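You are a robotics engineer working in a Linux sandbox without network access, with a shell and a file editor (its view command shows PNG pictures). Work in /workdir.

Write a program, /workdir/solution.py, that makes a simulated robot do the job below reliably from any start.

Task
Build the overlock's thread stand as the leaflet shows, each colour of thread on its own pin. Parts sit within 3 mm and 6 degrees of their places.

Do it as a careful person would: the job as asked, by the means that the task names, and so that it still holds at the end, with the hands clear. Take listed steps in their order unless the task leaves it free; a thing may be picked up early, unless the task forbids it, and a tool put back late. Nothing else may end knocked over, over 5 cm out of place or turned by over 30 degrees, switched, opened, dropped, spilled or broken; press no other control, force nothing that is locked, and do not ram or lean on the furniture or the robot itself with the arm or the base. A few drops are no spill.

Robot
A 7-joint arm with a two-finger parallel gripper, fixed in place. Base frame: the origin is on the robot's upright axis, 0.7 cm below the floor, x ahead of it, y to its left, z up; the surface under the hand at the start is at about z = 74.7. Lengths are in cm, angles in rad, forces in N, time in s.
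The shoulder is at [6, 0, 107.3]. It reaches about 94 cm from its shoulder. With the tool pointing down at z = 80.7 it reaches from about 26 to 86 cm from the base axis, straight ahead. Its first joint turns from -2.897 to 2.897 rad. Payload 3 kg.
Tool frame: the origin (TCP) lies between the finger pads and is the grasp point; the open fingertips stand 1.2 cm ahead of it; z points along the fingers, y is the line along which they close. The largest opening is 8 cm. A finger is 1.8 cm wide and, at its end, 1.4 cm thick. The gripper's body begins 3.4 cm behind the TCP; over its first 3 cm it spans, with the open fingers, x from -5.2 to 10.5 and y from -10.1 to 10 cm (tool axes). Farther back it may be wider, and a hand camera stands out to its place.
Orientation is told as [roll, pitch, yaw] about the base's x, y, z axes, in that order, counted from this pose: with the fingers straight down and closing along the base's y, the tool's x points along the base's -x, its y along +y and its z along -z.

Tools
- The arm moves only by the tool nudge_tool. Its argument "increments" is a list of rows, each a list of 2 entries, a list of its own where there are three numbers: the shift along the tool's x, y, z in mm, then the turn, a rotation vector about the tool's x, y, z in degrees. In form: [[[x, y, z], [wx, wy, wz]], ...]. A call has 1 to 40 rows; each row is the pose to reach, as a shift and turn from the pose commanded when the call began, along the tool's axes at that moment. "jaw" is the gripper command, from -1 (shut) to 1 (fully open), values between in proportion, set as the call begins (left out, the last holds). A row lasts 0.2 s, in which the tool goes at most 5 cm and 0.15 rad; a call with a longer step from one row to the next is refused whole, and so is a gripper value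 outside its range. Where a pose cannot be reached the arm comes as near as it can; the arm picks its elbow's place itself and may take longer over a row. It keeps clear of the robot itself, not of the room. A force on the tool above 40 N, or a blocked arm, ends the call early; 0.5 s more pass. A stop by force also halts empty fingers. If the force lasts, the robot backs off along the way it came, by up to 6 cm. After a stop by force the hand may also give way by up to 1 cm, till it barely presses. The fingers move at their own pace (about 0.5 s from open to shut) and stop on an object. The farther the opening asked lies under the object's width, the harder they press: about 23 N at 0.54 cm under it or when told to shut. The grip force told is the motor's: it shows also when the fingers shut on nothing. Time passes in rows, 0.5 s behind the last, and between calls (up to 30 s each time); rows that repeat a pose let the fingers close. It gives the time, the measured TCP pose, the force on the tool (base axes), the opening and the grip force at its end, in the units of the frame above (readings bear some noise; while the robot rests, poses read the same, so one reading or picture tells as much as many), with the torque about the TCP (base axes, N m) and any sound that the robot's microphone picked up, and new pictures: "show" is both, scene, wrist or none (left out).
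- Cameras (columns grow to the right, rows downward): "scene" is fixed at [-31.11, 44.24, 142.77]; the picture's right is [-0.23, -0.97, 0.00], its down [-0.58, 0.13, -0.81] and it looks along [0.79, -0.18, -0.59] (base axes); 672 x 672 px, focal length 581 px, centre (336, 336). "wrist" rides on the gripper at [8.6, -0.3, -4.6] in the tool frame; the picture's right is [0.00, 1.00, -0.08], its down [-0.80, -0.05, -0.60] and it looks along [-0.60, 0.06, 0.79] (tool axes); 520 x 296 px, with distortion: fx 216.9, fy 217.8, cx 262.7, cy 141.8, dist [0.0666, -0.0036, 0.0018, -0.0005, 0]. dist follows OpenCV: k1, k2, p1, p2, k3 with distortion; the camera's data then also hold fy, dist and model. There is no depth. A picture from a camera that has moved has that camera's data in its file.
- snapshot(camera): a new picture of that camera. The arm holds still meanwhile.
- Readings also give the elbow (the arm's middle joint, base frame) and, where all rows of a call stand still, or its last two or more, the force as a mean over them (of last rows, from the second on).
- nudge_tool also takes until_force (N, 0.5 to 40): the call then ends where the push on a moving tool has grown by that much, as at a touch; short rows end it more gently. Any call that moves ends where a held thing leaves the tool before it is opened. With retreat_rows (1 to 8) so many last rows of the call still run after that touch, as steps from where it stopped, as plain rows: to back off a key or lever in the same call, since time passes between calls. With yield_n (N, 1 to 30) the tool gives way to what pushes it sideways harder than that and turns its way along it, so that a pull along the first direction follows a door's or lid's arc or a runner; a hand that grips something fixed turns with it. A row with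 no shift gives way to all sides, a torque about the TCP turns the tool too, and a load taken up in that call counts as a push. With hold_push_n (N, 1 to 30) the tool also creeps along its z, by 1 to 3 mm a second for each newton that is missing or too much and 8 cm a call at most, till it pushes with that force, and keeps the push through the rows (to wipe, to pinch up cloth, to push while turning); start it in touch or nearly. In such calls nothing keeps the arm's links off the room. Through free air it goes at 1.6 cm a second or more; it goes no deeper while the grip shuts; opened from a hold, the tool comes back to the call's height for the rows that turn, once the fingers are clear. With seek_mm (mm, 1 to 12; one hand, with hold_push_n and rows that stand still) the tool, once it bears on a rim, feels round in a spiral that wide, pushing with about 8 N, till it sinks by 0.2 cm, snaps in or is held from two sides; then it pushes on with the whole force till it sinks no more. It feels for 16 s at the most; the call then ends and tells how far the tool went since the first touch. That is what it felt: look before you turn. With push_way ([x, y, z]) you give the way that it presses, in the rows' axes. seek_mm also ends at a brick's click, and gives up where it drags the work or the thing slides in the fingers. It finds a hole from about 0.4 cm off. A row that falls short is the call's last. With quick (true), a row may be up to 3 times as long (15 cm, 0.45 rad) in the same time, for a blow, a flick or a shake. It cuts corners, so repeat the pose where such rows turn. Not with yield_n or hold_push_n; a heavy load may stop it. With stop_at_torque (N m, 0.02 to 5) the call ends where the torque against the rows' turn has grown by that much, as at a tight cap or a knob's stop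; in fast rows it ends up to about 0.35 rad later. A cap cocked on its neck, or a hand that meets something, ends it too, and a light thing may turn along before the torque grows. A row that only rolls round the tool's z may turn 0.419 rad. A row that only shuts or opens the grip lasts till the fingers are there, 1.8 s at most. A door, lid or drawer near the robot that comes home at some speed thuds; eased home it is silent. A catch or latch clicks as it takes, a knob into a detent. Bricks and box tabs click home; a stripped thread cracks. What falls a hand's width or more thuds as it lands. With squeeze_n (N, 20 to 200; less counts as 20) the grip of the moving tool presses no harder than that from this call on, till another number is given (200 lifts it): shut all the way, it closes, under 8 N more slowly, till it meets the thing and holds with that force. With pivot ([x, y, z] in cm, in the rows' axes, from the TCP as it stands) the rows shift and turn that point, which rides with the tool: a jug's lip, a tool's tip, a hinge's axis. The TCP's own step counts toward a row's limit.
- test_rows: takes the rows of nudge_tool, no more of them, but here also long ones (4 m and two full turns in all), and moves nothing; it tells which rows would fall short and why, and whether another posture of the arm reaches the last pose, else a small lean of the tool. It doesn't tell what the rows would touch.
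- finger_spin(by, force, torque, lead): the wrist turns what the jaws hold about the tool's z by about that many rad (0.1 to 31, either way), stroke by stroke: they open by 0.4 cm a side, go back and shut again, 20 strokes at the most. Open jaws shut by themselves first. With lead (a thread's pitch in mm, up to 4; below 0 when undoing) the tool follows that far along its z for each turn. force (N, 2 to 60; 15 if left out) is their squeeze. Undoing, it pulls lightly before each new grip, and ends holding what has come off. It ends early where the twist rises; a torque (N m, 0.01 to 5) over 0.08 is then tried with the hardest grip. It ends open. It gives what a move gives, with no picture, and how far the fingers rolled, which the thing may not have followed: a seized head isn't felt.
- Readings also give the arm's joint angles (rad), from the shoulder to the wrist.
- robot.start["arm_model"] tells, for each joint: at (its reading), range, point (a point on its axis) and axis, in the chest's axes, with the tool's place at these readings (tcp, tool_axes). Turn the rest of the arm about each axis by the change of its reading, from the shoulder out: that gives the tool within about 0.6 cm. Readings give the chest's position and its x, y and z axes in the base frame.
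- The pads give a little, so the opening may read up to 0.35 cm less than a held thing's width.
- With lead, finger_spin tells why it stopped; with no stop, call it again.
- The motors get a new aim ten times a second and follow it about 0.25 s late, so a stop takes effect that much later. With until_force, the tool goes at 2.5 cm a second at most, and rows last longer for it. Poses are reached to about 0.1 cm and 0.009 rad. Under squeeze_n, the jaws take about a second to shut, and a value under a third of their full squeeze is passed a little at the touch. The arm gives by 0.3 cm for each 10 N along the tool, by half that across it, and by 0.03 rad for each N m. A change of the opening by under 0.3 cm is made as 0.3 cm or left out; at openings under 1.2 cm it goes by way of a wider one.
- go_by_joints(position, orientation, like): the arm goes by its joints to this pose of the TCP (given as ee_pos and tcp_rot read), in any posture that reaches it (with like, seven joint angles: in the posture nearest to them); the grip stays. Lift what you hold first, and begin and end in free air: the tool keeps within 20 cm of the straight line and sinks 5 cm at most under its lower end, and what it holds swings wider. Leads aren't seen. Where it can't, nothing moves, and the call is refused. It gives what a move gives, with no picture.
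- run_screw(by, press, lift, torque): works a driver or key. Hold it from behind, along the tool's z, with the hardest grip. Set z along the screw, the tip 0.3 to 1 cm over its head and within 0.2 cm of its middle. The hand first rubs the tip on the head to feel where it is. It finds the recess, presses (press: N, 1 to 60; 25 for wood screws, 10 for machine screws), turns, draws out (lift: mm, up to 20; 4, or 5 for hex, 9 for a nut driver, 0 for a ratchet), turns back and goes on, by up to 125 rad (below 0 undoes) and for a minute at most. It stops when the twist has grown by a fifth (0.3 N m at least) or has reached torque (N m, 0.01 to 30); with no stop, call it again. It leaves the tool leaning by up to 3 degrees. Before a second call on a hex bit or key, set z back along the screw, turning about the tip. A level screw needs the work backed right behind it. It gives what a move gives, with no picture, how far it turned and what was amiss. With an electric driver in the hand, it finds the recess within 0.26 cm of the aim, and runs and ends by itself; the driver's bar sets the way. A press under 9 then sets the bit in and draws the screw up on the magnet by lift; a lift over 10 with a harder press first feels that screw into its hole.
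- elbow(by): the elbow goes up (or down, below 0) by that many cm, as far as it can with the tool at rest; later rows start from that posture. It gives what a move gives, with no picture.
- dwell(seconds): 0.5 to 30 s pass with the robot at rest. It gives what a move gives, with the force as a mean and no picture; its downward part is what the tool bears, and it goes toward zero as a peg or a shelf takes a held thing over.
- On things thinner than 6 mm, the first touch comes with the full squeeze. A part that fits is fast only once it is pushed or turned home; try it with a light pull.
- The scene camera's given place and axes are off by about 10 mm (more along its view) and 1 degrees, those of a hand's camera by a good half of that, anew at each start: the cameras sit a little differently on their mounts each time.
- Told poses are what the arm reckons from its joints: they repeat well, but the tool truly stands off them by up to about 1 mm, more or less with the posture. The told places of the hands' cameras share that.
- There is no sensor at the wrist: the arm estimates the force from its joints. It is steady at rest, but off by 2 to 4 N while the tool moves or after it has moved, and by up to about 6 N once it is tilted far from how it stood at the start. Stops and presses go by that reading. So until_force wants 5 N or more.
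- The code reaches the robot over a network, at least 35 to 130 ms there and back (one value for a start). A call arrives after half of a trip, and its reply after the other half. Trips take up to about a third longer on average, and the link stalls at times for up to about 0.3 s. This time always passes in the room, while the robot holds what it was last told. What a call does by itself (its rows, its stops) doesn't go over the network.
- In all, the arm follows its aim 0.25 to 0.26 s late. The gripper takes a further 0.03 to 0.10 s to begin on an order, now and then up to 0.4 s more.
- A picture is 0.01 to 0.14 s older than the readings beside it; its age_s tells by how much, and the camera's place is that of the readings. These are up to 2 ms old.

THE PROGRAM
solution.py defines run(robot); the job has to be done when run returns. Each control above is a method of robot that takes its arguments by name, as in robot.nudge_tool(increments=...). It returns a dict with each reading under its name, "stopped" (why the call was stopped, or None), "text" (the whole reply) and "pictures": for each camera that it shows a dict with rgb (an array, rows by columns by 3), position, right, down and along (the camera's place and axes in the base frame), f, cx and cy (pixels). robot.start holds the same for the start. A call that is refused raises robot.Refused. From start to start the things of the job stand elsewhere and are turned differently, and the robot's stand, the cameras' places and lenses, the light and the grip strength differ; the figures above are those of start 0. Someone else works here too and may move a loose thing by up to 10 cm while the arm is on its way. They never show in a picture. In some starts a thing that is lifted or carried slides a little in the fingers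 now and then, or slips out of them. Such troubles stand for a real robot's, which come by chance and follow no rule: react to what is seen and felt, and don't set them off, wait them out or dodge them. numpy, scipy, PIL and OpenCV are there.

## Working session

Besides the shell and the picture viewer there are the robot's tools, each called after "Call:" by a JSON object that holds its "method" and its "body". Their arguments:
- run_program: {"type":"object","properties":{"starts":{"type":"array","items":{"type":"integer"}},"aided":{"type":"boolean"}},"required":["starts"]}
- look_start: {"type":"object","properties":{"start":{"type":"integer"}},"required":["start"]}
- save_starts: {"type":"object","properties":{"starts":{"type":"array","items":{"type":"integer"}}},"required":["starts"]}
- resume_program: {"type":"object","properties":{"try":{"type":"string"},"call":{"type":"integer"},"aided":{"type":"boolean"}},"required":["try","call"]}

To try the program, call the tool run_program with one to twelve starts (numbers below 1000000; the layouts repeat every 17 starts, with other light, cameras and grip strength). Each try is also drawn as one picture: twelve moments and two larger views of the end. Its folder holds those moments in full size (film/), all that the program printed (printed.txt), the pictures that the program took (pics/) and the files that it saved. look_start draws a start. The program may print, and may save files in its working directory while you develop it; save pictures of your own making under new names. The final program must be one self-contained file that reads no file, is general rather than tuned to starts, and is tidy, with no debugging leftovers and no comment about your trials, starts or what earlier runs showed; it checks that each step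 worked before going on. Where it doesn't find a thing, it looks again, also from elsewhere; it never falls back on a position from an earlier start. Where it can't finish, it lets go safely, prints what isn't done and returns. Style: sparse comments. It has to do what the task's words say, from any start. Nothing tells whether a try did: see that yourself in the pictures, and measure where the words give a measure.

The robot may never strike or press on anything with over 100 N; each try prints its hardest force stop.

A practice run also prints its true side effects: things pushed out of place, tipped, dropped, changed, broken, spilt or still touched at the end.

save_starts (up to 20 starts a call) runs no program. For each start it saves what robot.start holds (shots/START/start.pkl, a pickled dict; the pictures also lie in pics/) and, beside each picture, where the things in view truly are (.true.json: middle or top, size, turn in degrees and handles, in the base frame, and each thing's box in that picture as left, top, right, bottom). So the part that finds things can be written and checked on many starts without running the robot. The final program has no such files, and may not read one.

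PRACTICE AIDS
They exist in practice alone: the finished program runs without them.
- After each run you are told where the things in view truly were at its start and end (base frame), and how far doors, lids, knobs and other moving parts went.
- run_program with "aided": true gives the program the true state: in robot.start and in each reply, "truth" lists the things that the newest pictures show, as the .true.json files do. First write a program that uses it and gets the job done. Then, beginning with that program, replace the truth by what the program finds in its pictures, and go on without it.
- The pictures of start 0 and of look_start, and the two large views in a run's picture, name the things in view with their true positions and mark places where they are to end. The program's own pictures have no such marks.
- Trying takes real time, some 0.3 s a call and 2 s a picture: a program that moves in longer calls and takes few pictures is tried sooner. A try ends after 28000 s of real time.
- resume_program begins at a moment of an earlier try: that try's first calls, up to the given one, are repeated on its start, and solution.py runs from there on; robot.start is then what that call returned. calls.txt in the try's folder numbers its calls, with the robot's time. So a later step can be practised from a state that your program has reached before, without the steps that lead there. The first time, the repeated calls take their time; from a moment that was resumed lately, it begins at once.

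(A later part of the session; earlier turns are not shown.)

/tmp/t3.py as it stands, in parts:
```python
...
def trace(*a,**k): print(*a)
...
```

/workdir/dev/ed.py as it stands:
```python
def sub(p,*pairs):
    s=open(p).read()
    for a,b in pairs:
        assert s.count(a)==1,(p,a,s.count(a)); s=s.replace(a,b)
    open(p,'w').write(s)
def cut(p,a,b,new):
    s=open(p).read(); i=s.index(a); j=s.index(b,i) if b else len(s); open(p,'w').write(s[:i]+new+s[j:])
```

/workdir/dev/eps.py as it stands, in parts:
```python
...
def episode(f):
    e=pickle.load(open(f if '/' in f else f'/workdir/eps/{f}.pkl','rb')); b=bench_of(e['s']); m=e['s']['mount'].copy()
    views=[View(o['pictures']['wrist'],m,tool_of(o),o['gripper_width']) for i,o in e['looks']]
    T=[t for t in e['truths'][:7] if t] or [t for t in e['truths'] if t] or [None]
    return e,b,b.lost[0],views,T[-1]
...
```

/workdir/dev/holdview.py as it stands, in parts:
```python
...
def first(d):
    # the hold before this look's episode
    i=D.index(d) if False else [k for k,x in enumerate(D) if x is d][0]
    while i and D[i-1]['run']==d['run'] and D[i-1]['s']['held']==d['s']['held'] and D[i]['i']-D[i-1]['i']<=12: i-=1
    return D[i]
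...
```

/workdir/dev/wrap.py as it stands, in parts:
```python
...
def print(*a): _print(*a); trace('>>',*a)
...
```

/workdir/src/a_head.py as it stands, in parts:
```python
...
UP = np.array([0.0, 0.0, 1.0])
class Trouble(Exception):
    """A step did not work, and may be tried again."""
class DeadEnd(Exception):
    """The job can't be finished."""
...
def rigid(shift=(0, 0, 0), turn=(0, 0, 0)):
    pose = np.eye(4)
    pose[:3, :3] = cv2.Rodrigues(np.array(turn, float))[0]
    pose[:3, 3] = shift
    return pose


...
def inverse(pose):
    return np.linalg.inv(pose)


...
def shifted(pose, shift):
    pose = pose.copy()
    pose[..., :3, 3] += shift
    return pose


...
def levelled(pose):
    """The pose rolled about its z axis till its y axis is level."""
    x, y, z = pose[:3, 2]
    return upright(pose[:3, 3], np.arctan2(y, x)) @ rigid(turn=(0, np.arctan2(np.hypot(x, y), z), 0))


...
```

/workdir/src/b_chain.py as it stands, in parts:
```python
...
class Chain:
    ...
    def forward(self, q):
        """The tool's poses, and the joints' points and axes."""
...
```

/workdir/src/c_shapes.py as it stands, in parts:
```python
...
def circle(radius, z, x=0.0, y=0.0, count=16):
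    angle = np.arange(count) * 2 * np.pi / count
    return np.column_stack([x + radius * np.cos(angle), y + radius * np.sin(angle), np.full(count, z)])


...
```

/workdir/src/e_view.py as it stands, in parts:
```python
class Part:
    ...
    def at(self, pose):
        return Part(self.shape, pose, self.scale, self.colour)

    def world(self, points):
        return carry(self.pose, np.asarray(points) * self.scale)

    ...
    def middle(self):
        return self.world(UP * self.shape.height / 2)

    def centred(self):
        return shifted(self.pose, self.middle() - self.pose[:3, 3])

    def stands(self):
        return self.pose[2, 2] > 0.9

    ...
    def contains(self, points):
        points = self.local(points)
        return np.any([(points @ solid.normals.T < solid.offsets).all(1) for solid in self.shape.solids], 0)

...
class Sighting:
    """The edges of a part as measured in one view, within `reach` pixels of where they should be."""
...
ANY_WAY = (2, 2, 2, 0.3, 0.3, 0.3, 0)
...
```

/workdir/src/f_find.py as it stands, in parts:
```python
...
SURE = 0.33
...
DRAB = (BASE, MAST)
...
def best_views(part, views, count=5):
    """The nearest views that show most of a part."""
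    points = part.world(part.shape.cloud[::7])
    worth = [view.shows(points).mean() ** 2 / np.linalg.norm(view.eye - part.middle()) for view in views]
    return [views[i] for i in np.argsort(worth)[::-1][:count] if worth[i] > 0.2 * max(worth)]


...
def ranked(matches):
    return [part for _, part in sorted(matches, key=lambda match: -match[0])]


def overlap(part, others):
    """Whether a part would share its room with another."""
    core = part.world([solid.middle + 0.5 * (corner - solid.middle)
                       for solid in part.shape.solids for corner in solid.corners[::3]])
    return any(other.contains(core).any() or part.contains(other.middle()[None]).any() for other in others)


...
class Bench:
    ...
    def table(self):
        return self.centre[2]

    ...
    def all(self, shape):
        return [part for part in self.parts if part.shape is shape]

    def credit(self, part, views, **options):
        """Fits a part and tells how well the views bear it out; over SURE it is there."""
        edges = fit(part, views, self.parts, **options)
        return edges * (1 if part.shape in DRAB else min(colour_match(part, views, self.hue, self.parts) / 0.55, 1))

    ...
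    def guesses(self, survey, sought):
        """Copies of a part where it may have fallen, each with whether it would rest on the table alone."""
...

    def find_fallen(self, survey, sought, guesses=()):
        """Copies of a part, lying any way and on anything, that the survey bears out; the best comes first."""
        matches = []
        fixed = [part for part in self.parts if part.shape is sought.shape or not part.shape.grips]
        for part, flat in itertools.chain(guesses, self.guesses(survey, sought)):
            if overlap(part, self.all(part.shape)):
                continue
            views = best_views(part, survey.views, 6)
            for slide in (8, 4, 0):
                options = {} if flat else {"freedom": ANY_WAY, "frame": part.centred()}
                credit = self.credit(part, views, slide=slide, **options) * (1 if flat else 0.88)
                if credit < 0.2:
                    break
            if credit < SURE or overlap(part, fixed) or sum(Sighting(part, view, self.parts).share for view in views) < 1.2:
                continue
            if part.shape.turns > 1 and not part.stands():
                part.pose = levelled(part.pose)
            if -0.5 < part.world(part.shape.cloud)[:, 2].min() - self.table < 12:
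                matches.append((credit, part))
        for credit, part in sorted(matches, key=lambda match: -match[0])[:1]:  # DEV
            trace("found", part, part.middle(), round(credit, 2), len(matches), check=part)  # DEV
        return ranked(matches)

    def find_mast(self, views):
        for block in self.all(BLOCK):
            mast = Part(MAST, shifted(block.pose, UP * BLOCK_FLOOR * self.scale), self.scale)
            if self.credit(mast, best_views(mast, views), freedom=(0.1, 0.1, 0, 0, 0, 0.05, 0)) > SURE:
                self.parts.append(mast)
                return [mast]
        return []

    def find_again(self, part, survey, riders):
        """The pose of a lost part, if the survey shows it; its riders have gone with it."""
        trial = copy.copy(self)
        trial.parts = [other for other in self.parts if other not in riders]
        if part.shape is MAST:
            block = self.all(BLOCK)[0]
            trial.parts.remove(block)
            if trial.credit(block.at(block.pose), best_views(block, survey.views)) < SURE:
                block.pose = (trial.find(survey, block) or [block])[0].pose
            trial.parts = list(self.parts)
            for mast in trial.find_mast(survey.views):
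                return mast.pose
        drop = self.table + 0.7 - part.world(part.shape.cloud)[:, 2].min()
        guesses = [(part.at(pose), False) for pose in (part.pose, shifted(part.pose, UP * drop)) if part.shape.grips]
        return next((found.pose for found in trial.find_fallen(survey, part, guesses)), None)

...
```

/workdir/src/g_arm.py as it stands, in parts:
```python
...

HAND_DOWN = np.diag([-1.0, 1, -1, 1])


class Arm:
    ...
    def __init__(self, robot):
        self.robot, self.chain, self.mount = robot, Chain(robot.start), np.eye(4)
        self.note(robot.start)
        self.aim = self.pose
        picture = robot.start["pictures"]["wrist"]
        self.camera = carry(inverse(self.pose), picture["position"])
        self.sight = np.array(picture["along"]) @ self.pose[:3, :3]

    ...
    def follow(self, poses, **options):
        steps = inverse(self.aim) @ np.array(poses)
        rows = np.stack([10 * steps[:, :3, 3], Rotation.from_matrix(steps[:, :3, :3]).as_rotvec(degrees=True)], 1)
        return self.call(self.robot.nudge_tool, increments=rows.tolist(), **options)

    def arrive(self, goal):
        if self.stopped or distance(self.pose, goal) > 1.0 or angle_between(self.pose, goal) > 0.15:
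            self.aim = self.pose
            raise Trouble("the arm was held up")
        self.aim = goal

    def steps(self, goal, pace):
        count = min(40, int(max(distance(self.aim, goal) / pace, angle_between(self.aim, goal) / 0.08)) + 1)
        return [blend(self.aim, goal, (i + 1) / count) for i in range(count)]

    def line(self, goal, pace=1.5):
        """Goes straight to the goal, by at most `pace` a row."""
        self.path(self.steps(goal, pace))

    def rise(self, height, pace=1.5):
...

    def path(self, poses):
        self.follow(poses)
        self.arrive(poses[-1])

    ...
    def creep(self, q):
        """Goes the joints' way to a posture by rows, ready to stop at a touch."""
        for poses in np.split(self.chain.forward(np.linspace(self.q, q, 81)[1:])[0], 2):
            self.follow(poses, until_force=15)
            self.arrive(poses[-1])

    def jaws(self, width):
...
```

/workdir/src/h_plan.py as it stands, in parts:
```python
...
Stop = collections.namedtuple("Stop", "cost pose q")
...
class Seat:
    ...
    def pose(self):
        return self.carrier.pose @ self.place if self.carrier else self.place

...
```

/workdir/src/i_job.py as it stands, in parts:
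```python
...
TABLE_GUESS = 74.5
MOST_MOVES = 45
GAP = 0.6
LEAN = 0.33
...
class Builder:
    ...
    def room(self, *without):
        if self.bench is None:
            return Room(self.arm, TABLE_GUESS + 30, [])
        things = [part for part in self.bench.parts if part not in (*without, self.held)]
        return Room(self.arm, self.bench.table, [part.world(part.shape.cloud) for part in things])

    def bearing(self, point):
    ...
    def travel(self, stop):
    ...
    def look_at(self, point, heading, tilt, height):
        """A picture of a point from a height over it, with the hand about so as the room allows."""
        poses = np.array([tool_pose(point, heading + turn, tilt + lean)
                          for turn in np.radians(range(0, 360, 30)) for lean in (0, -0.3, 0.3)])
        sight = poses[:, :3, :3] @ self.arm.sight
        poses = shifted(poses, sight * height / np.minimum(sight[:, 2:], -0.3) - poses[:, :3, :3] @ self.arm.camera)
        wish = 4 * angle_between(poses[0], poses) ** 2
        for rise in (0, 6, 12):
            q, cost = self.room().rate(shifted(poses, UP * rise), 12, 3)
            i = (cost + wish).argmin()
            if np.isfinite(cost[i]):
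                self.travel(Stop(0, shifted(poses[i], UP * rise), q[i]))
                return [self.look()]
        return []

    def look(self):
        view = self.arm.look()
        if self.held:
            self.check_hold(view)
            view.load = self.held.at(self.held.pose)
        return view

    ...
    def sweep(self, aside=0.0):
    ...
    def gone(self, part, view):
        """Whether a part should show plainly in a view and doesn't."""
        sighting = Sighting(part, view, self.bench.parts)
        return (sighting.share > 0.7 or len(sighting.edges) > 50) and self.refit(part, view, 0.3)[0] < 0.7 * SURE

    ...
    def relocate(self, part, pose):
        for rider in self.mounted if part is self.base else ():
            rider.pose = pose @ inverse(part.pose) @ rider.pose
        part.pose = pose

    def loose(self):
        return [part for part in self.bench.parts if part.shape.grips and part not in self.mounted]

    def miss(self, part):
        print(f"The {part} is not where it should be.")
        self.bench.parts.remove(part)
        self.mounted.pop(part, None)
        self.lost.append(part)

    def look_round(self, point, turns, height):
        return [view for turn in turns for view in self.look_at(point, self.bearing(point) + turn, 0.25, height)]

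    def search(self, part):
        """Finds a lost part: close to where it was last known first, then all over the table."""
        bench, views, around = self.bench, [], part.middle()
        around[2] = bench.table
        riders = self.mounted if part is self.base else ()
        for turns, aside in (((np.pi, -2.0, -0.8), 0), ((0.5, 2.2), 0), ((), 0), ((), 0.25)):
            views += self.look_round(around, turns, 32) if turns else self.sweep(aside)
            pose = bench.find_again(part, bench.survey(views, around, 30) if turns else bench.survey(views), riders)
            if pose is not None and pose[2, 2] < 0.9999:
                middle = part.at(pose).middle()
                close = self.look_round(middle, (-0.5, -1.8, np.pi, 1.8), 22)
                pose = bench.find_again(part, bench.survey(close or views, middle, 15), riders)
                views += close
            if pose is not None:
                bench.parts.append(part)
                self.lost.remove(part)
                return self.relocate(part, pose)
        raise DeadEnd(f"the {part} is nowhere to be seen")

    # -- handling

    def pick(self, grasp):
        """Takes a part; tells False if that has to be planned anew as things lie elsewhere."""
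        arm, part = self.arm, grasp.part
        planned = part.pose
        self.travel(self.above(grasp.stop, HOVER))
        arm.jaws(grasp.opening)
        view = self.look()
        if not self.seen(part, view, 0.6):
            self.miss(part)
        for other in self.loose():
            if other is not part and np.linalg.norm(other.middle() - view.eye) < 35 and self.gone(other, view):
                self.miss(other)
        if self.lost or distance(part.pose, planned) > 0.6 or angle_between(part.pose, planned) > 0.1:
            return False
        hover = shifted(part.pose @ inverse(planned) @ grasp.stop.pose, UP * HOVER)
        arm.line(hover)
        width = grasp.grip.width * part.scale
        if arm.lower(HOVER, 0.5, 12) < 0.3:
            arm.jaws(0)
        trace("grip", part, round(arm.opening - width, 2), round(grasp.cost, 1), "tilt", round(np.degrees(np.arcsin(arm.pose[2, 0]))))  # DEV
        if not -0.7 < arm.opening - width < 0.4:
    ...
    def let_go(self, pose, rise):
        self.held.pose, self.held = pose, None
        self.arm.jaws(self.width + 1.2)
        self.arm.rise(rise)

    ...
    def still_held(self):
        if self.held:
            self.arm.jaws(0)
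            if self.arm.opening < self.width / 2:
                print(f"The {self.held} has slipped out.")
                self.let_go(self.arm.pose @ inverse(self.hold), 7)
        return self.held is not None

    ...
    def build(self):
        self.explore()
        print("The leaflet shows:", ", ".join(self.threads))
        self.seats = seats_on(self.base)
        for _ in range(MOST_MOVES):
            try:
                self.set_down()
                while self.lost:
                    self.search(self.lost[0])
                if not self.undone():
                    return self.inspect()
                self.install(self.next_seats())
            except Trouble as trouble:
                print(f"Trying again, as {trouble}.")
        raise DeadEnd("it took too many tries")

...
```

```bash
cd /workdir && cp -r src bak/src_c5 && cat dev/epview.py && ls eps | wc -l && cat > /tmp/t5.py <<'EOF'
import sys; sys.path.insert(0,'/workdir/dev')
from eps import *
for name in ('017_start34_0382','017_start35_0277','017_start14_0558'):
    e,b,p,views,t=episode(name)
    print(name,p,t['centre'],t['tilt'],len(views),'last',p.middle())
    survey=b.survey(views[:7],p.middle(),30)
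    fixed=[x for x in b.parts if x.shape is p.shape or not x.shape.grips]
    for part,flat in b.guesses(survey,p):
        if np.linalg.norm(part.middle()-t['centre'])>3: continue
        ov=overlap(part,b.all(part.shape))
        vs=best_views(part,survey.views,6); cs=[]
        for slide in (8,4,0):
            options={} if flat else {"freedom":ANY_WAY,"frame":part.centred()}
            cs.append(round(b.credit(part,vs,slide=slide,**options),2))
        print('  ',flat,ov,cs,round(np.linalg.norm(part.middle()-t['centre']),2),round(np.degrees(np.arccos(part.pose[2,2]))),overlap(part,fixed),round(sum(Sighting(part,v,b.parts).share for v in vs),1),round(part.world(part.shape.cloud)[:,2].min()-b.table,2))
EOF
cd dev && python /tmp/t5.py
```

```text
from eps import *
ims=[];names=[]
for f in sys.argv[2:]:
    e,b,p,views,t=episode(f)
    for k in map(int,sys.argv[1].split(',')):
        tt=e['truths'][k] or t
        ims.append(draw(views[k],[],2,(tt['centre'],320))); names.append(f[9:]+f' {k}')
sheet(ims,'/workdir/pics/s.png',6,names)
67
017_start34_0382 red cone [71.8, 11.9, 79.2] 41 17 last [ 71.084  13.802 108.216]
   True False [np.float64(0.24), np.float64(0.24), np.float64(0.25)] 1.61 0 False 5.3 -0.0
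   True False [np.float64(0.33), np.float64(0.34), np.float64(0.32)] 2.91 94 True 4.4 0.0
   True False [np.float64(0.25), np.float64(0.25), np.float64(0.25)] 2.96 94 True 3.8 -0.0
   False False [np.float64(0.24), np.float64(0.24), np.float64(0.24)] 1.73 3 False 5.5 1.32
   False False [np.float64(0.33), np.float64(0.33), np.float64(0.32)] 1.92 76 False 5.3 0.46
   False False [np.float64(0.31), np.float64(0.32), np.float64(0.33)] 0.72 100 False 5.2 2.26
   False False [np.float64(0.27), np.float64(0.26), np.float64(0.26)] 2.12 80 False 5.1 2.31
   False False [np.float64(0.26), np.float64(0.26), np.float64(0.26)] 1.86 102 False 5.1 2.88
   False False [np.float64(0.34), np.float64(0.35), np.float64(0.35)] 0.86 51 False 4.9 -0.04
   False False [np.float64(0.15), np.float64(0.19), np.float64(0.19)] 0.82 41 True 5.0 -0.54
   False False [np.float64(0.2), np.float64(0.2), np.float64(0.2)] 2.93 48 False 4.6 2.83
   False False [np.float64(0.2), np.float64(0.2), np.float64(0.2)] 1.82 43 True 5.1 1.49
   False False [np.float64(0.16), np.float64(0.15), np.float64(0.16)] 3.2 41 False 5.5 3.25
   False False [np.float64(0.24), np.float64(0.24), np.float64(0.24)] 1.48 33 False 5.5 0.87
017_start35_0277 yellow cone [51.2, 62.8, 79.6] 77 17 last [ 51.378  67.849 111.074]
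   True False [np.float64(0.16), np.float64(0.18), np.float64(0.18)] 2.7 0 True 3.9 -0.0
   True False [np.float64(0.23), np.float64(0.23), np.float64(0.23)] 2.05 0 True 3.7 -0.0
   True False [np.float64(0.29), np.float64(0.3), np.float64(0.3)] 2.65 94 True 3.1 0.0
   True False [np.float64(0.3), np.float64(0.3), np.float64(0.29)] 2.45 94 True 3.4 0.0
   False False [np.float64(0.22), np.float64(0.23), np.float64(0.23)] 3.24 3 False 4.7 2.11
   False False [np.float64(0.24), np.float64(0.25), np.float64(0.24)] 2.43 3 False 4.2 1.14
   False False [np.float64(0.44), np.float64(0.44), np.float64(0.44)] 0.52 91 True 4.7 1.74
   False False [np.float64(0.63), np.float64(0.63), np.float64(0.63)] 0.23 102 True 4.6 1.98
   False False [np.float64(0.36), np.float64(0.36), np.float64(0.37)] 0.88 91 True 4.6 2.71
   False False [np.float64(0.37), np.float64(0.37), np.float64(0.39)] 1.39 103 True 4.9 2.99
   False False [np.float64(0.26), np.float64(0.26), np.float64(0.27)] 0.42 48 True 4.5 -0.47
   False False [np.float64(0.22), np.float64(0.22), np.float64(0.23)] 1.08 46 True 4.5 0.36
   False False [np.float64(0.2), np.float64(0.21), np.float64(0.2)] 2.59 42 False 4.6 2.19
   False False [np.float64(0.21), np.float64(0.23), np.float64(0.24)] 2.62 37 False 4.8 2.1
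017_start14_0558 blue cone [47.3, 59.3, 84.1] 40 17 last [ 47.692  57.221 108.198]
   False False [np.float64(0.23), np.float64(0.23), np.float64(0.23)] 1.63 3 True 5.5 4.66
   False False [np.float64(0.17), np.float64(0.18), np.float64(0.19)] 0.66 10 False 5.6 5.24
   False False [np.float64(0.31), np.float64(0.31), np.float64(0.31)] 2.81 98 True 6.0 4.74
   False False [np.float64(0.2), np.float64(0.22), np.float64(0.24)] 1.21 94 False 6.0 6.39
   False False [np.float64(0.2), np.float64(0.23), np.float64(0.24)] 1.23 49 False 5.8 4.12
   False False [np.float64(0.18), np.float64(0.19), np.float64(0.19)] 4.2 45 False 5.5 0.9
   False False [np.float64(0.33), np.float64(0.34), np.float64(0.34)] 0.79 53 True 5.8 4.91
   False False [np.float64(0.12), np.float64(0.13), np.float64(0.14)] 0.94 46 False 5.6 5.14
```

```bash
cd /workdir/dev && python epview.py 0,1,2,3,4,5 017_start34_0382 017_start35_0277 017_start14_0558
```

```text
(no output)
```

View /workdir/pics/s.png

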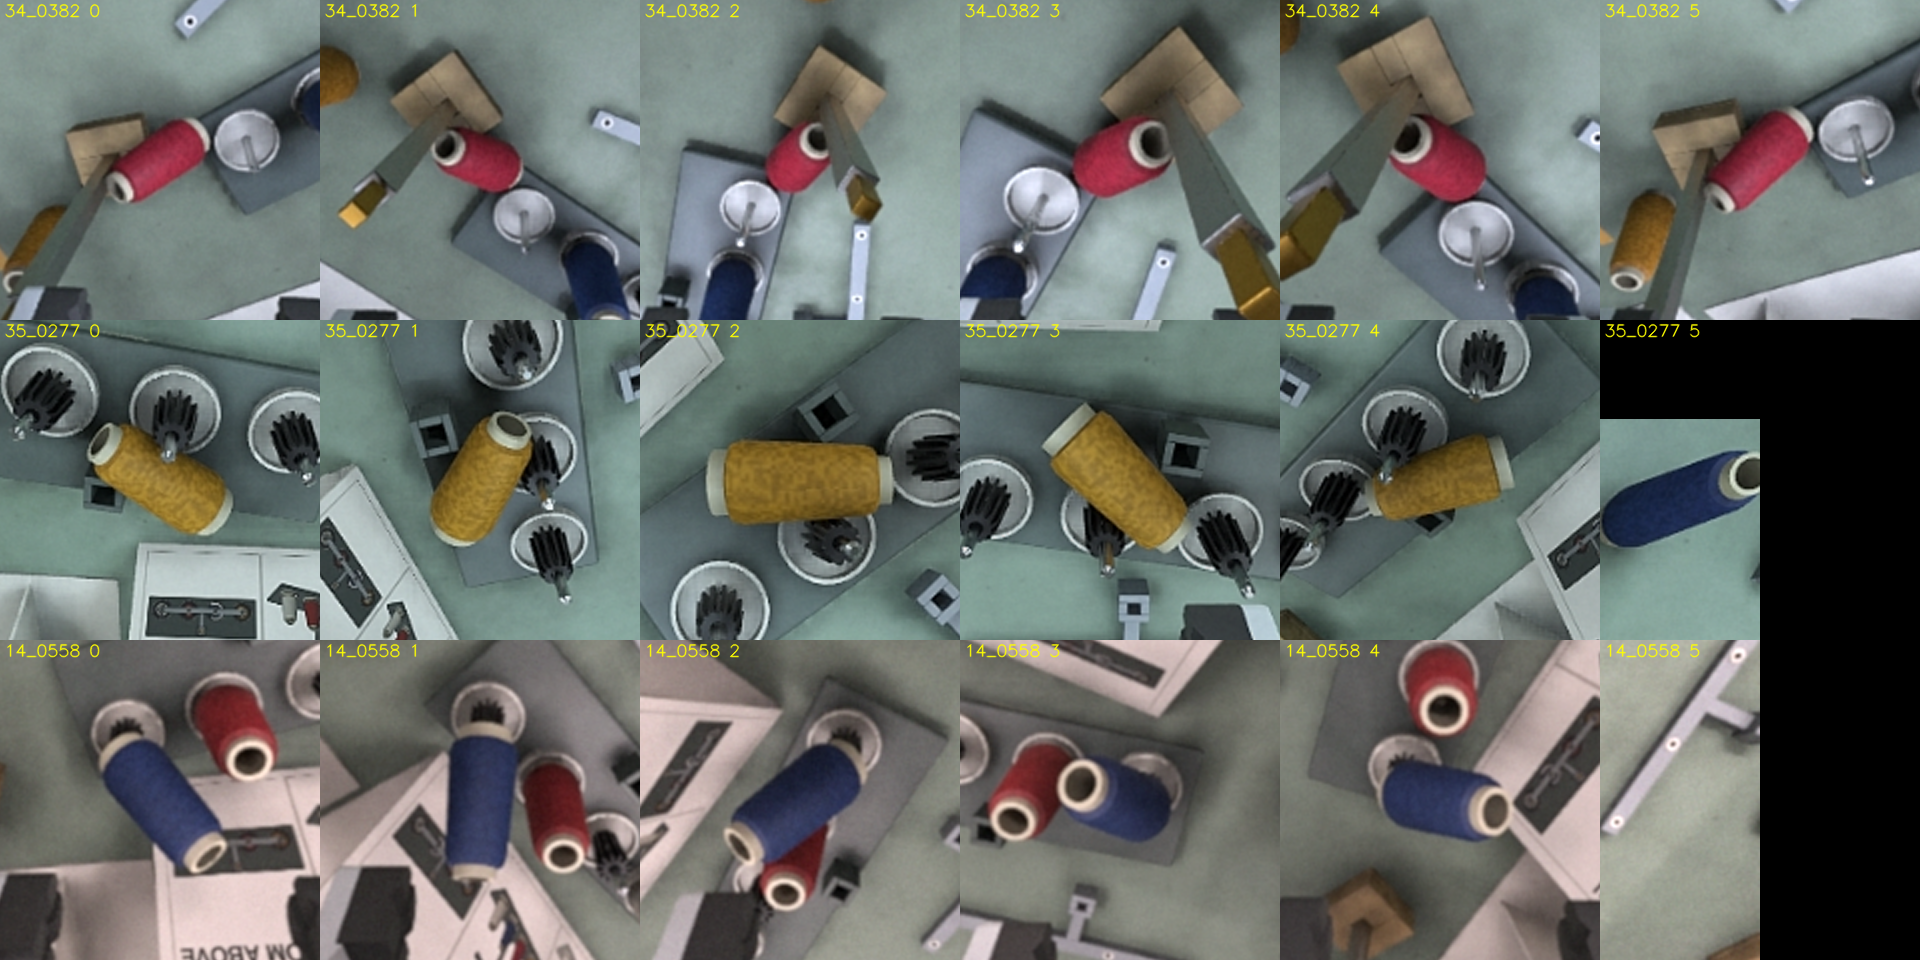

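```bash
cd /workdir && cat runs/01[5-7]_*/log.txt | grep STOP | sed -E 's/^[0-9]+ //; s/[0-9.]+/N/g' | sort | uniq -c | sort -rn | head; cat > /tmp/e1.py <<'EOF'
import sys; sys.path.insert(0,'/workdir/dev')
from ed import *
p='/workdir/src/f_find.py'
cut(p,'    def find_fallen(self','    def find_mast(self','''    def weigh(self, part, flat, survey):
        """Fits a fallen part, and tells how well the survey bears it out."""
        if overlap(part, self.all(part.shape)):
            return 0.0
        views = best_views(part, survey.views, 6)
        for slide in (8, 4, 0):
            options = {} if flat else {"freedom": ANY_WAY, "frame": part.centred()}
            credit = self.credit(part, views, slide=slide, **options)
            if credit < 0.2:
                return 0.0
        if part.shape.turns > 1 and not part.stands():
            part.pose = levelled(part.pose)
        fixed = [other for other in self.parts if other.shape is part.shape or not other.shape.grips]
        shown = sum(Sighting(part, view, self.parts).share for view in views)
        if overlap(part, fixed) or shown < 1.2 or not -0.6 < part.bottom() - self.table < 12:
            return 0.0
        return credit * (1 if flat else 0.7 if part.shape in DRAB else 0.88)

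    def find_fallen(self, survey, sought, guesses=()):
        """Copies of a part, lying any way and on anything, that the survey bears out; the best comes first."""
        matches, guesses, best = [], [*guesses, *self.guesses(survey, sought)], 0.2
        while guesses:
            credits = [self.weigh(part, flat, survey) for part, flat in guesses]
            matches += [(credit, part) for credit, (part, _) in zip(credits, guesses) if credit > SURE]
            if max(credits) < best + 0.02:
                break
            best, (part, flat) = max(credits), guesses[np.argmax(credits)]
            guesses = [(part.nudged(rigid(UP * shift)), flat and not part.stands()) for shift in (-0.9, 0.9)]
            guesses += [(part.nudged(rigid(turn=turn)), False) for turn in circle(0.3, 0, count=4) if part.shape.grips]
        for credit, part in sorted(matches, key=lambda match: -match[0])[:1]:  # DEV
            trace("found", part, part.middle(), round(credit, 2), len(matches), check=part)  # DEV
        return ranked(matches)

''')
sub(p,('''    return any(other.contains(core).any() or part.contains(other.middle()[None]).any() for other in others)
''','''    return any(other.contains(core).mean() > 0.05 or part.contains(other.world([other.shape.solids[0].middle])).any()
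               for other in others)
'''),
('''        drop = self.table + 0.7 - part.world(part.shape.cloud)[:, 2].min()
        guesses = [(part.at(pose), False) for pose in (part.pose, shifted(part.pose, UP * drop)) if part.shape.grips]
''','''        guesses = [(guess, False) for guess in (part.at(part.pose), self.dropped(part)) if part.shape.grips]
'''),
('''    def credit(self, part, views, **options):''','''    def dropped(self, part):
        return part.at(shifted(part.pose, UP * (self.table + 0.7 - part.bottom())))

    def credit(self, part, views, **options):'''))
sub('/workdir/src/e_view.py',('''    def stands(self):''','''    def nudged(self, move):
        return self.at(self.centred() @ move @ inverse(self.centred()) @ self.pose)

    def bottom(self):
        return self.world(self.shape.cloud)[:, 2].min()

    def stands(self):'''))
EOF
python /tmp/e1.py && cd dev && (python eptest.py mast,dish,"guide arm" 3,7 q > /tmp/o1.txt & python eptest.py cone,adapter 3,7 q > /tmp/o2.txt; wait; cat /tmp/o1.txt /tmp/o2.txt)
```

```text
     50 STOP stopped in row N: the force on the tool passed its limit at N N (the readings are from after the stop); the commanded pose is now the measured one
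     10 STOP stopped in row N: the arm was blocked (hand on something outside); the commanded pose is now the measured one
      9 STOP stopped in row N: the held thing left the tool; the commanded pose is now the measured one
      2 STOP the held thing left the tool; the commanded pose is now the measured one
Still running in the background as job /tmp/bash_jobs.1000/a57c7a05198a (pid 5765).
```

```bash
cd /workdir && grep -E "blocked" runs/01[5-7]_*/log.txt | cut -c1-90; grep -c "passed its limit" runs/01[5-7]_*/log.txt | grep -v ":0"; cat dev/calls.py; cat /tmp/o1.txt /tmp/o2.txt
```

```text
runs/017_start30/log.txt:372 STOP stopped in row 10: the arm was blocked (hand on somethin
runs/017_start30/log.txt:376 STOP stopped in row 10: the arm was blocked (hand on somethin
runs/017_start30/log.txt:472 STOP stopped in row 10: the arm was blocked (hand on somethin
runs/017_start30/log.txt:520 STOP stopped in row 10: the arm was blocked (hand on somethin
runs/017_start30/log.txt:524 STOP stopped in row 10: the arm was blocked (hand on somethin
runs/017_start30/log.txt:528 STOP stopped in row 10: the arm was blocked (hand on somethin
runs/017_start30/log.txt:552 STOP stopped in row 10: the arm was blocked (hand on somethin
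runs/017_start30/log.txt:560 STOP stopped in row 10: the arm was blocked (hand on somethin
runs/017_start30/log.txt:588 STOP stopped in row 10: the arm was blocked (hand on somethin
runs/017_start30/log.txt:592 STOP stopped in row 10: the arm was blocked (hand on somethin
runs/017_start14/log.txt:2
runs/017_start30/log.txt:48
import sys,pickle,numpy as np
np.set_printoptions(precision=2,suppress=True,linewidth=200)
st,L=pickle.load(open(f'/workdir/runs/{sys.argv[1]}/log.pkl','rb'))
for i in range(int(sys.argv[2])-1,min(len(L),int(sys.argv[3]))):
    n,k,o=L[i]; k=dict(k)
    if 'increments' in k: r=np.array(k.pop('increments')); k['rows']=f"{len(r)}x{r[-1].ravel().round(1)}"
    k={a:(np.round(b,2).tolist() if isinstance(b,(list,float)) else b) for a,b in k.items()}
    print(i+1,n[:5],k)
    if isinstance(o,str): print('    REFUSED',o)
    else: print('    ->',np.array(o['ee_pos']),np.array(o['tcp_rot']),'q',np.array(o['joint angles']),'F',o['wrist_force'],'w',o['gripper_width'],o.get('stopped') or '', o['text'].split('\n')[0][:200] if len(sys.argv)>4 else '')
01714_0839 mast 97 3: NONE | 7: 0.11 -0.5 c0.47 22s
01736_0534 mast 90 3: NONE | 7: 0.12 0.0 c0.49 10s
2 of 35
01734_0382 red cone 41 3: WRONG 0.36 82.3 c0.56 6s | 7: 0.13 -0.6 c0.6 9s
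01735_0277 yellow cone 77 3: 0.12 0.4 c0.7 5s | 7: WRONG 0.23 24.7 c0.55 7s
2 of 71
```

```bash
cd /workdir && cat > /tmp/e2.py <<'EOF'
import sys; sys.path.insert(0,'/workdir/dev')
from ed import *
sub('/workdir/src/f_find.py',('''            guesses += [(part.nudged(rigid(turn=turn)), False) for turn in circle(0.3, 0, count=4) if part.shape.grips]
''','''            turns = [*circle(0.3, 0, count=4), (0, np.pi, 0)] if part.shape.grips else []
            guesses += [(part.nudged(rigid(turn=turn)), False) for turn in turns]
'''))
p='/workdir/src/g_arm.py'
sub(p,('''HAND_DOWN = np.diag([-1.0, 1, -1, 1])
''','''HAND_DOWN = np.diag([-1.0, 1, -1, 1])
BUMP = 18
'''),
('''        self.aim = self.pose
        picture =''','''        self.aim, self.hold_ups = self.pose, 0
        picture ='''),
('''            self.aim = self.pose
            raise Trouble("the arm was held up")
''','''            self.aim = self.pose
            self.hold_ups += "left the tool" not in (self.stopped or "")
            raise Trouble("the arm was held up")
'''),
('''        """Goes straight to the goal, by at most `pace` a row."""
        self.path(self.steps(goal, pace))
''','''        """Goes straight to the goal, by at most `pace` a row; on a way down it is ready to stop at a touch."""
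        self.path(self.steps(goal, pace), **({"until_force": BUMP} if goal[2, 3] < self.aim[2, 3] - 1 else {}))
'''),
('''    def path(self, poses):
        self.follow(poses)
''','''    def path(self, poses, **options):
        self.follow(poses, **options)
'''),
('''        for poses in np.split(self.chain.forward(np.linspace(self.q, q, 81)[1:])[0], 2):
            self.follow(poses, until_force=15)
            self.arrive(poses[-1])
''','''        for poses in np.split(self.chain.forward(np.linspace(self.q, q, 73)[1:])[0], 2):
            self.path([*poses, *[poses[-1]] * 4], until_force=BUMP)
'''))
EOF
python /tmp/e2.py; grep -n "REFUSED" runs/01[5-7]_*/log.txt | cut -c1-220 | head -8; grep real runs/016_*/log.txt; tail -3 runs/016_start20/calls.txt; ls runs | tail -30
```

```text
runs/016_start29/log.txt:1:19 REFUSED go_by_joints it found no way there; nothing moved
runs/017_start14/log.txt:164:421 REFUSED go_by_joints it found no way there; nothing moved
runs/017_start14/log.txt:225:601 REFUSED go_by_joints it found no way there; nothing moved
runs/017_start14/log.txt:227:649 REFUSED go_by_joints it found no way there; nothing moved
runs/017_start14/log.txt:292:894 REFUSED go_by_joints it found no way there; nothing moved
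runs/017_start14/log.txt:295:954 REFUSED go_by_joints it found no way there; nothing moved
runs/017_start14/log.txt:298:1014 REFUSED go_by_joints it found no way there; nothing moved
runs/017_start14/log.txt:301:1073 REFUSED go_by_joints it found no way there; nothing moved
runs/016_start20/log.txt:432 real 635 cpu 58
runs/016_start21/log.txt:439 real 741 cpu 57
runs/016_start22/log.txt:425 real 671 cpu 62
runs/016_start23/log.txt:419 real 754 cpu 52
runs/016_start24/log.txt:433 real 741 cpu 52
runs/016_start25/log.txt:410 real 671 cpu 48
runs/016_start27/log.txt:435 real 744 cpu 51
runs/016_start29/log.txt:399 real 693 cpu 50
430 694.8 s go_by_joints
431 695.6 s nudge_tool
432 702.6 s nudge_tool
009_start18
009_start19
009_start26
010_start19
011_start19
012_start19
013_start20
013_start22
013_start25
013_start29
013_start31
013_start32
014_start29
015_start29
016_start20
016_start21
016_start22
016_start23
016_start24
016_start25
016_start27
016_start29
017_start14
017_start26
017_start28
017_start30
017_start33
017_start34
017_start35
017_start36
```

```bash
cd /workdir && diff -r bak/src_c5 src | grep -c '^[<>]'; grep -n "BUMP\|hold_ups" src/*.py; python dev/calls.py 017_start14 893 897; python dev/calls.py 017_start14 600 604
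```

```text
77
src/g_arm.py:6:BUMP = 18
src/g_arm.py:15:        self.aim, self.hold_ups = self.pose, 0
src/g_arm.py:40:            self.hold_ups += "left the tool" not in (self.stopped or "")
src/g_arm.py:50:        self.path(self.steps(goal, pace), **({"until_force": BUMP} if goal[2, 3] < self.aim[2, 3] - 1 else {}))
src/g_arm.py:87:            self.path([*poses, *[poses[-1]] * 4], until_force=BUMP)
893 nudge {'show': 'wrist', 'rows': '1x[ 0.  0.  0. -0. -0. -0.]'}
    -> [  1.47  46.15 110.97] [0.   0.4  1.62] q [ 1.32 -0.03  0.33  1.95  0.02  1.61  0.03] F [-2.9, 0.1, 2.6] w 2.6  
894 go_by {'position': [-18.29, 39.53, 110.97], 'orientation': [-0.0, 0.4, 2.08], 'like': [2.12, -0.02, 0.0, 1.95, 0.01, 1.61, 0.03]}
    REFUSED it found no way there; nothing moved
895 nudge {'until_force': 15, 'rows': '40x[ 15.  103.7   6.2   5.   -0.  -11.9]'}
    -> [ -8.83  44.03 110.97] [-0.    0.4   1.85] q [ 1.42 -0.03  0.46  1.95  0.02  1.62  0.03] F [-2.1, 1.1, 0.8] w 2.6  
896 nudge {'until_force': 15, 'rows': '40x[ 15.4 103.8   6.7   5.1   0.  -12.1]'}
    -> [-17.42  40.08 110.98] [0.   0.4  2.05] q [ 1.95 -0.02  0.14  1.95  0.02  1.61  0.03] F [-1.9, 0.5, 2.6] w 2.6  
897 go_by {'position': [6.19, 53.96, 106.07], 'orientation': [0.02, 0.32, 1.54], 'like': [1.49, 0.18, 0.07, 1.82, 0.01, 1.47, 0.03]}
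    -> [  6.27  53.95 106.08] [0.02 0.32 1.53] q [1.51 0.18 0.06 1.82 0.02 1.47 0.03] F [0.0, -0.8, 2.3] w 2.6  
600 nudge {'show': 'wrist', 'rows': '1x[ 0.  0.  0. -0. -0. -0.]'}
    -> [  1.48  46.17 111.  ] [0.   0.4  1.62] q [ 1.23 -0.03  0.42  1.95  0.02  1.62  0.03] F [-2.4, 1.2, 2.8] w 5.17  
601 go_by {'position': [-18.29, 39.53, 110.97], 'orientation': [-0.0, 0.4, 2.08], 'like': [2.12, -0.02, 0.0, 1.95, 0.01, 1.61, 0.03]}
    REFUSED it found no way there; nothing moved
602 nudge {'until_force': 15, 'rows': '40x[ 15.1 103.5   6.2   5.   -0.  -11.9]'}
    -> [ -8.76  43.99 110.99] [-0.    0.4   1.85] q [ 1.33 -0.03  0.55  1.95  0.02  1.62  0.03] F [-0.8, 1.0, 2.3] w 5.17  
603 nudge {'until_force': 15, 'rows': '40x[ 15.2 103.9   6.7   5.1   0.  -12.1]'}
    -> [-17.41  40.12 110.99] [0.   0.4  2.06] q [ 1.84 -0.02  0.25  1.95  0.02  1.62  0.03] F [-0.1, 1.3, 0.5] w 5.17  
604 go_by {'position': [43.37, 54.03, 100.02], 'orientation': [-0.0, 0.25, 0.94], 'like': [0.96, 0.56, 0.0, 1.42, 0.01, 1.42, 0.02]}
    -> [ 43.23  54.11 100.08] [-0.    0.25  0.94] q [ 0.97  0.56 -0.01  1.42  0.01  1.42  0.02] F [-0.9, -0.1, 2.1] w 5.17  
```

```bash
cd /workdir && cat > /tmp/e3.py <<'EOF'
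import sys; sys.path.insert(0,'/workdir/dev')
from ed import *
p='/workdir/src/g_arm.py'
sub(p,('''        for poses in np.split(self.chain.forward(np.linspace(self.q, q, 73)[1:])[0], 2):
            self.path([*poses, *[poses[-1]] * 4], until_force=BUMP)
''','''        for poses in np.split(self.chain.forward(np.linspace(self.q, q, 81)[1:])[0], 2):
            self.path(poses, until_force=BUMP)
'''),
('''            self.hold_ups += "left the tool" not in (self.stopped or "")
''','''            self.bumps += bool(self.stopped) and "left the tool" not in self.stopped
'''),
('self.aim, self.hold_ups = self.pose, 0','self.aim, self.bumps = self.pose, 0'))
p='/workdir/src/i_job.py'
sub(p,('''        things = [part for part in self.bench.parts if part not in (*without, self.held)]
''','''        things = [part for part in self.bench.parts if part not in (*without, self.held)]
        things += map(self.bench.dropped, self.lost)
'''),
('''            if np.isfinite(cost[i]):
                self.travel(Stop(0, shifted(poses[i], UP * rise), q[i]))
                return [self.look()]
        return []
''','''            if np.isinf(cost[i]):
                continue
            try:
                self.travel(Stop(0, shifted(poses[i], UP * rise), q[i]))
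            except Trouble:
                if self.arm.stopped:
                    raise
            return [self.look()]
        return []
'''),
('MOST_MOVES = 45\n','MOST_MOVES, MOST_BUMPS = 45, 3\n'),
('''                print(f"The {self.held} has slipped out.")
                self.let_go(self.arm.pose @ inverse(self.hold), 7)
''','''                print(f"The {self.held} has slipped out.")
                self.let_go(self.arm.pose @ inverse(self.hold), 0)
'''),
('''                print(f"Trying again, as {trouble}.")
''','''                if self.arm.bumps > MOST_BUMPS:
                    raise DeadEnd("the arm keeps meeting something") from trouble
                print(f"Trying again, as {trouble}.")
'''))
cut(p,'    def search(self, part):','    # -- handling','''    def review(self, views, *sure):
        """Notes which of the loose parts close by have gone."""
        for part in set(self.loose()) - {self.held, *sure}:
            near = [view for view in best_views(part, views, 3) if np.linalg.norm(part.middle() - view.eye) < 35]
            if near and all(self.gone(part, view) for view in near):
                self.miss(part)

    def search(self, part):
        """Finds a lost part: close to where it was last known first, then all over the table."""
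        bench, views, around = self.bench, [], part.middle()
        around[2] = bench.table
        riders = self.mounted if part is self.base else ()
        for turns, aside in (((np.pi, -2.0, -0.8), 0), ((0.5, 2.2), 0), ((), 0), ((), 0.25)):
            views += self.look_round(around, turns, 30 + part.shape.height / 3) if turns else self.sweep(aside)
            pose = bench.find_again(part, bench.survey(views, around, 30) if turns else bench.survey(views), riders)
            if pose is not None and pose[2, 2] < 0.9999:
                self.relocate(part, pose)
                close = self.look_round(part.middle(), (-0.5, -1.8, np.pi, 1.8), 22)
                pose = bench.find_again(part, bench.survey(close or views, part.middle(), 15), riders)
                views += close
            if pose is not None:
                bench.parts.append(part)
                self.lost.remove(part)
                self.relocate(part, pose)
                return self.review(views, part)
        raise DeadEnd(f"the {part} is nowhere to be seen")

''')
sub(p,('''        for other in self.loose():
            if other is not part and np.linalg.norm(other.middle() - view.eye) < 35 and self.gone(other, view):
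                self.miss(other)
''','''        self.review([view], part)
'''),
('''        for part in set(self.loose()) - {self.held, *sure}:
            near = [view for view in best_views(part, views, 3) if np.linalg.norm(part.middle() - view.eye) < 35]
            if near and all(self.gone(part, view) for view in near):
''','''        for part in self.loose():
            near = [view for view in best_views(part, views, 3) if np.linalg.norm(part.middle() - view.eye) < 35]
            if near and part not in (self.held, sure) and all(self.gone(part, view) for view in near):
'''),('def review(self, views, *sure):','def review(self, views, sure):'))
EOF
python /tmp/e3.py; dev/build.sh dev/wrap.py; cat /tmp/t3.py; cat dev/plan2.py | head -40
```

```text
1901 solution.py
import sys; sys.path.insert(0,'/workdir/dev')
from common import *
def bench_of(k,without=()):
    b=Bench.__new__(Bench); b.hue=k.s['hue']; b.centre=k.s['centre'].copy(); b.scale=k.base.scale; b.spots=k.s['spots']; b.parts=[p for p in k.parts if p not in without]; return b
def trace(*a,**k): print(*a)
for r,cs in (('016_start20',(395,397,399,401,406)),('016_start22',(391,393,395,397,400)))[1:]:
    K=[k for k in looks(r) if k.i in cs]; k=K[0]
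    t=[t for t in k.o['truth'] if t['name']=='square mast'][0]; print(t)
    mast=[p for p in k.parts if p.shape is MAST][0]; b=bench_of(k,[mast])
    for n in (3,5):
        t0=time.time()
        pose=b.find_again(mast,b.survey([x.view for x in K[:n]],mast.middle(),30),())
        if pose is not None: m=mast.at(pose); print(m.middle()-t['centre'],np.degrees(np.arccos(m.pose[2,2])).round(1),np.degrees(np.arcsin(m.pose[2,1])).round(1),time.time()-t0)
    st,L=pickle.load(open(f'/workdir/runs/{r}/log.pkl','rb'))
    class R: start=st
    B=Builder(R); B.bench=b; B.base=k.base; b.parts.append(m); B.seats=seats_on(k.base); B.mounted={p:None for s in STEPS for p in k.mounted if p.shape is s}
    def move(g):
        print('  move',g.part,'cost',round(g.cost,1),g.grip.point,'tool z',g.stop.pose[:3,2],'->',g.seat.pose[:3,3],'up',g.seat.pose[2,2].round(1),bool(g.seat.carrier)); g.part.pose=g.seat.pose; B.mounted.pop(g.part,None); return True
    B.move=move
    for i in range(4):
        t0=time.time()
        try: B.install({m:B.seats[MAST][0]}); print(time.time()-t0)
        except DeadEnd as e: print(e,time.time()-t0); break
        if m in B.mounted: break
room=B.room(m); things=[p for p in b.parts if p is not m]
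print(room.grasp(m).cost)
for grip in MAST.grips:
  for tilt in TILTS[-6:]:
    hold=tool_pose(np.array(grip.point)*m.scale,0,tilt); poses=m.pose@MAST.spins@hold; p=poses[poses[:,2,2].argmin()][None]; p=shifted(p,UP*.5)
    sl=room.slack(p,room.boxes(2.5))[0]; q,st=room.chain.postures(p)
    print(grip.point[2],round(np.degrees(tilt)),[(str(([None]+things)[i]),round(sl[i],1)) for i in np.where(sl<0)[0]],st.round(1),room.rate(p,2.5,8)[1])
from map1 import *
class R:
    def __init__(s,st): s.start=st
class Fake(Builder):
    def __init__(s,n,tweak=None):
        st,parts=layout(n); Builder.__init__(s,R(st)); b=s.bench=Bench.__new__(Bench); b.parts=parts; s.base=b.all(BASE)[0]
        if not b.all(BLOCK): m=b.all(MAST)[0]; parts.append(Part(BLOCK,shifted(m.pose,-UP*.8*m.scale),m.scale))
        b.centre=s.centre.copy(); b.centre[2]=s.base.pose[2,3]; b.scale=s.base.scale
        g=np.mgrid[-20:100:2,-80:80:2,0:1].reshape(3,-1).T+UP*b.table
        b.spots=g[abs(wrap(np.arctan2(g[:,1],g[:,0]-6)-s.bearing(s.centre)))<.9]; s.out=[]
        s.threads=list(np.random.permutation(list(THREADS)))
        for p,c in zip(b.all(CONE),THREADS): p.colour=c
    def explore(s): pass
    def inspect(s): pass
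    def look_at(s,*a): return []
    def move(s,g):
        p=g.part; h=inverse(p.pose)@g.stop.pose
        s.out.append(('' if g.seat.carrier else 'PARK' if g.seat.pose[2,2]>.9 else 'LAY')+f"{p.shape.name[0]}{g.cost:.0f}"+(f"/{np.degrees(np.arctan2(h[2,0],-h[2,2])):.0f}" if abs(h[2,0])>.05 else '')+(f"g{p.shape.grips.index(g.grip)}" if g.grip.cost else ''))
        p.pose=g.seat.pose; return True
if __name__=='__main__':
  import builtins,common; common.print=lambda *a:None
  for n in map(int,sys.argv[1:]):
    t0=time.time(); f=Fake(n)
    try: f.build()
    except Trouble as e: f.out.append(str(e))
    print(n,' '.join(f.out),round(time.time()-t0),flush=True)
```

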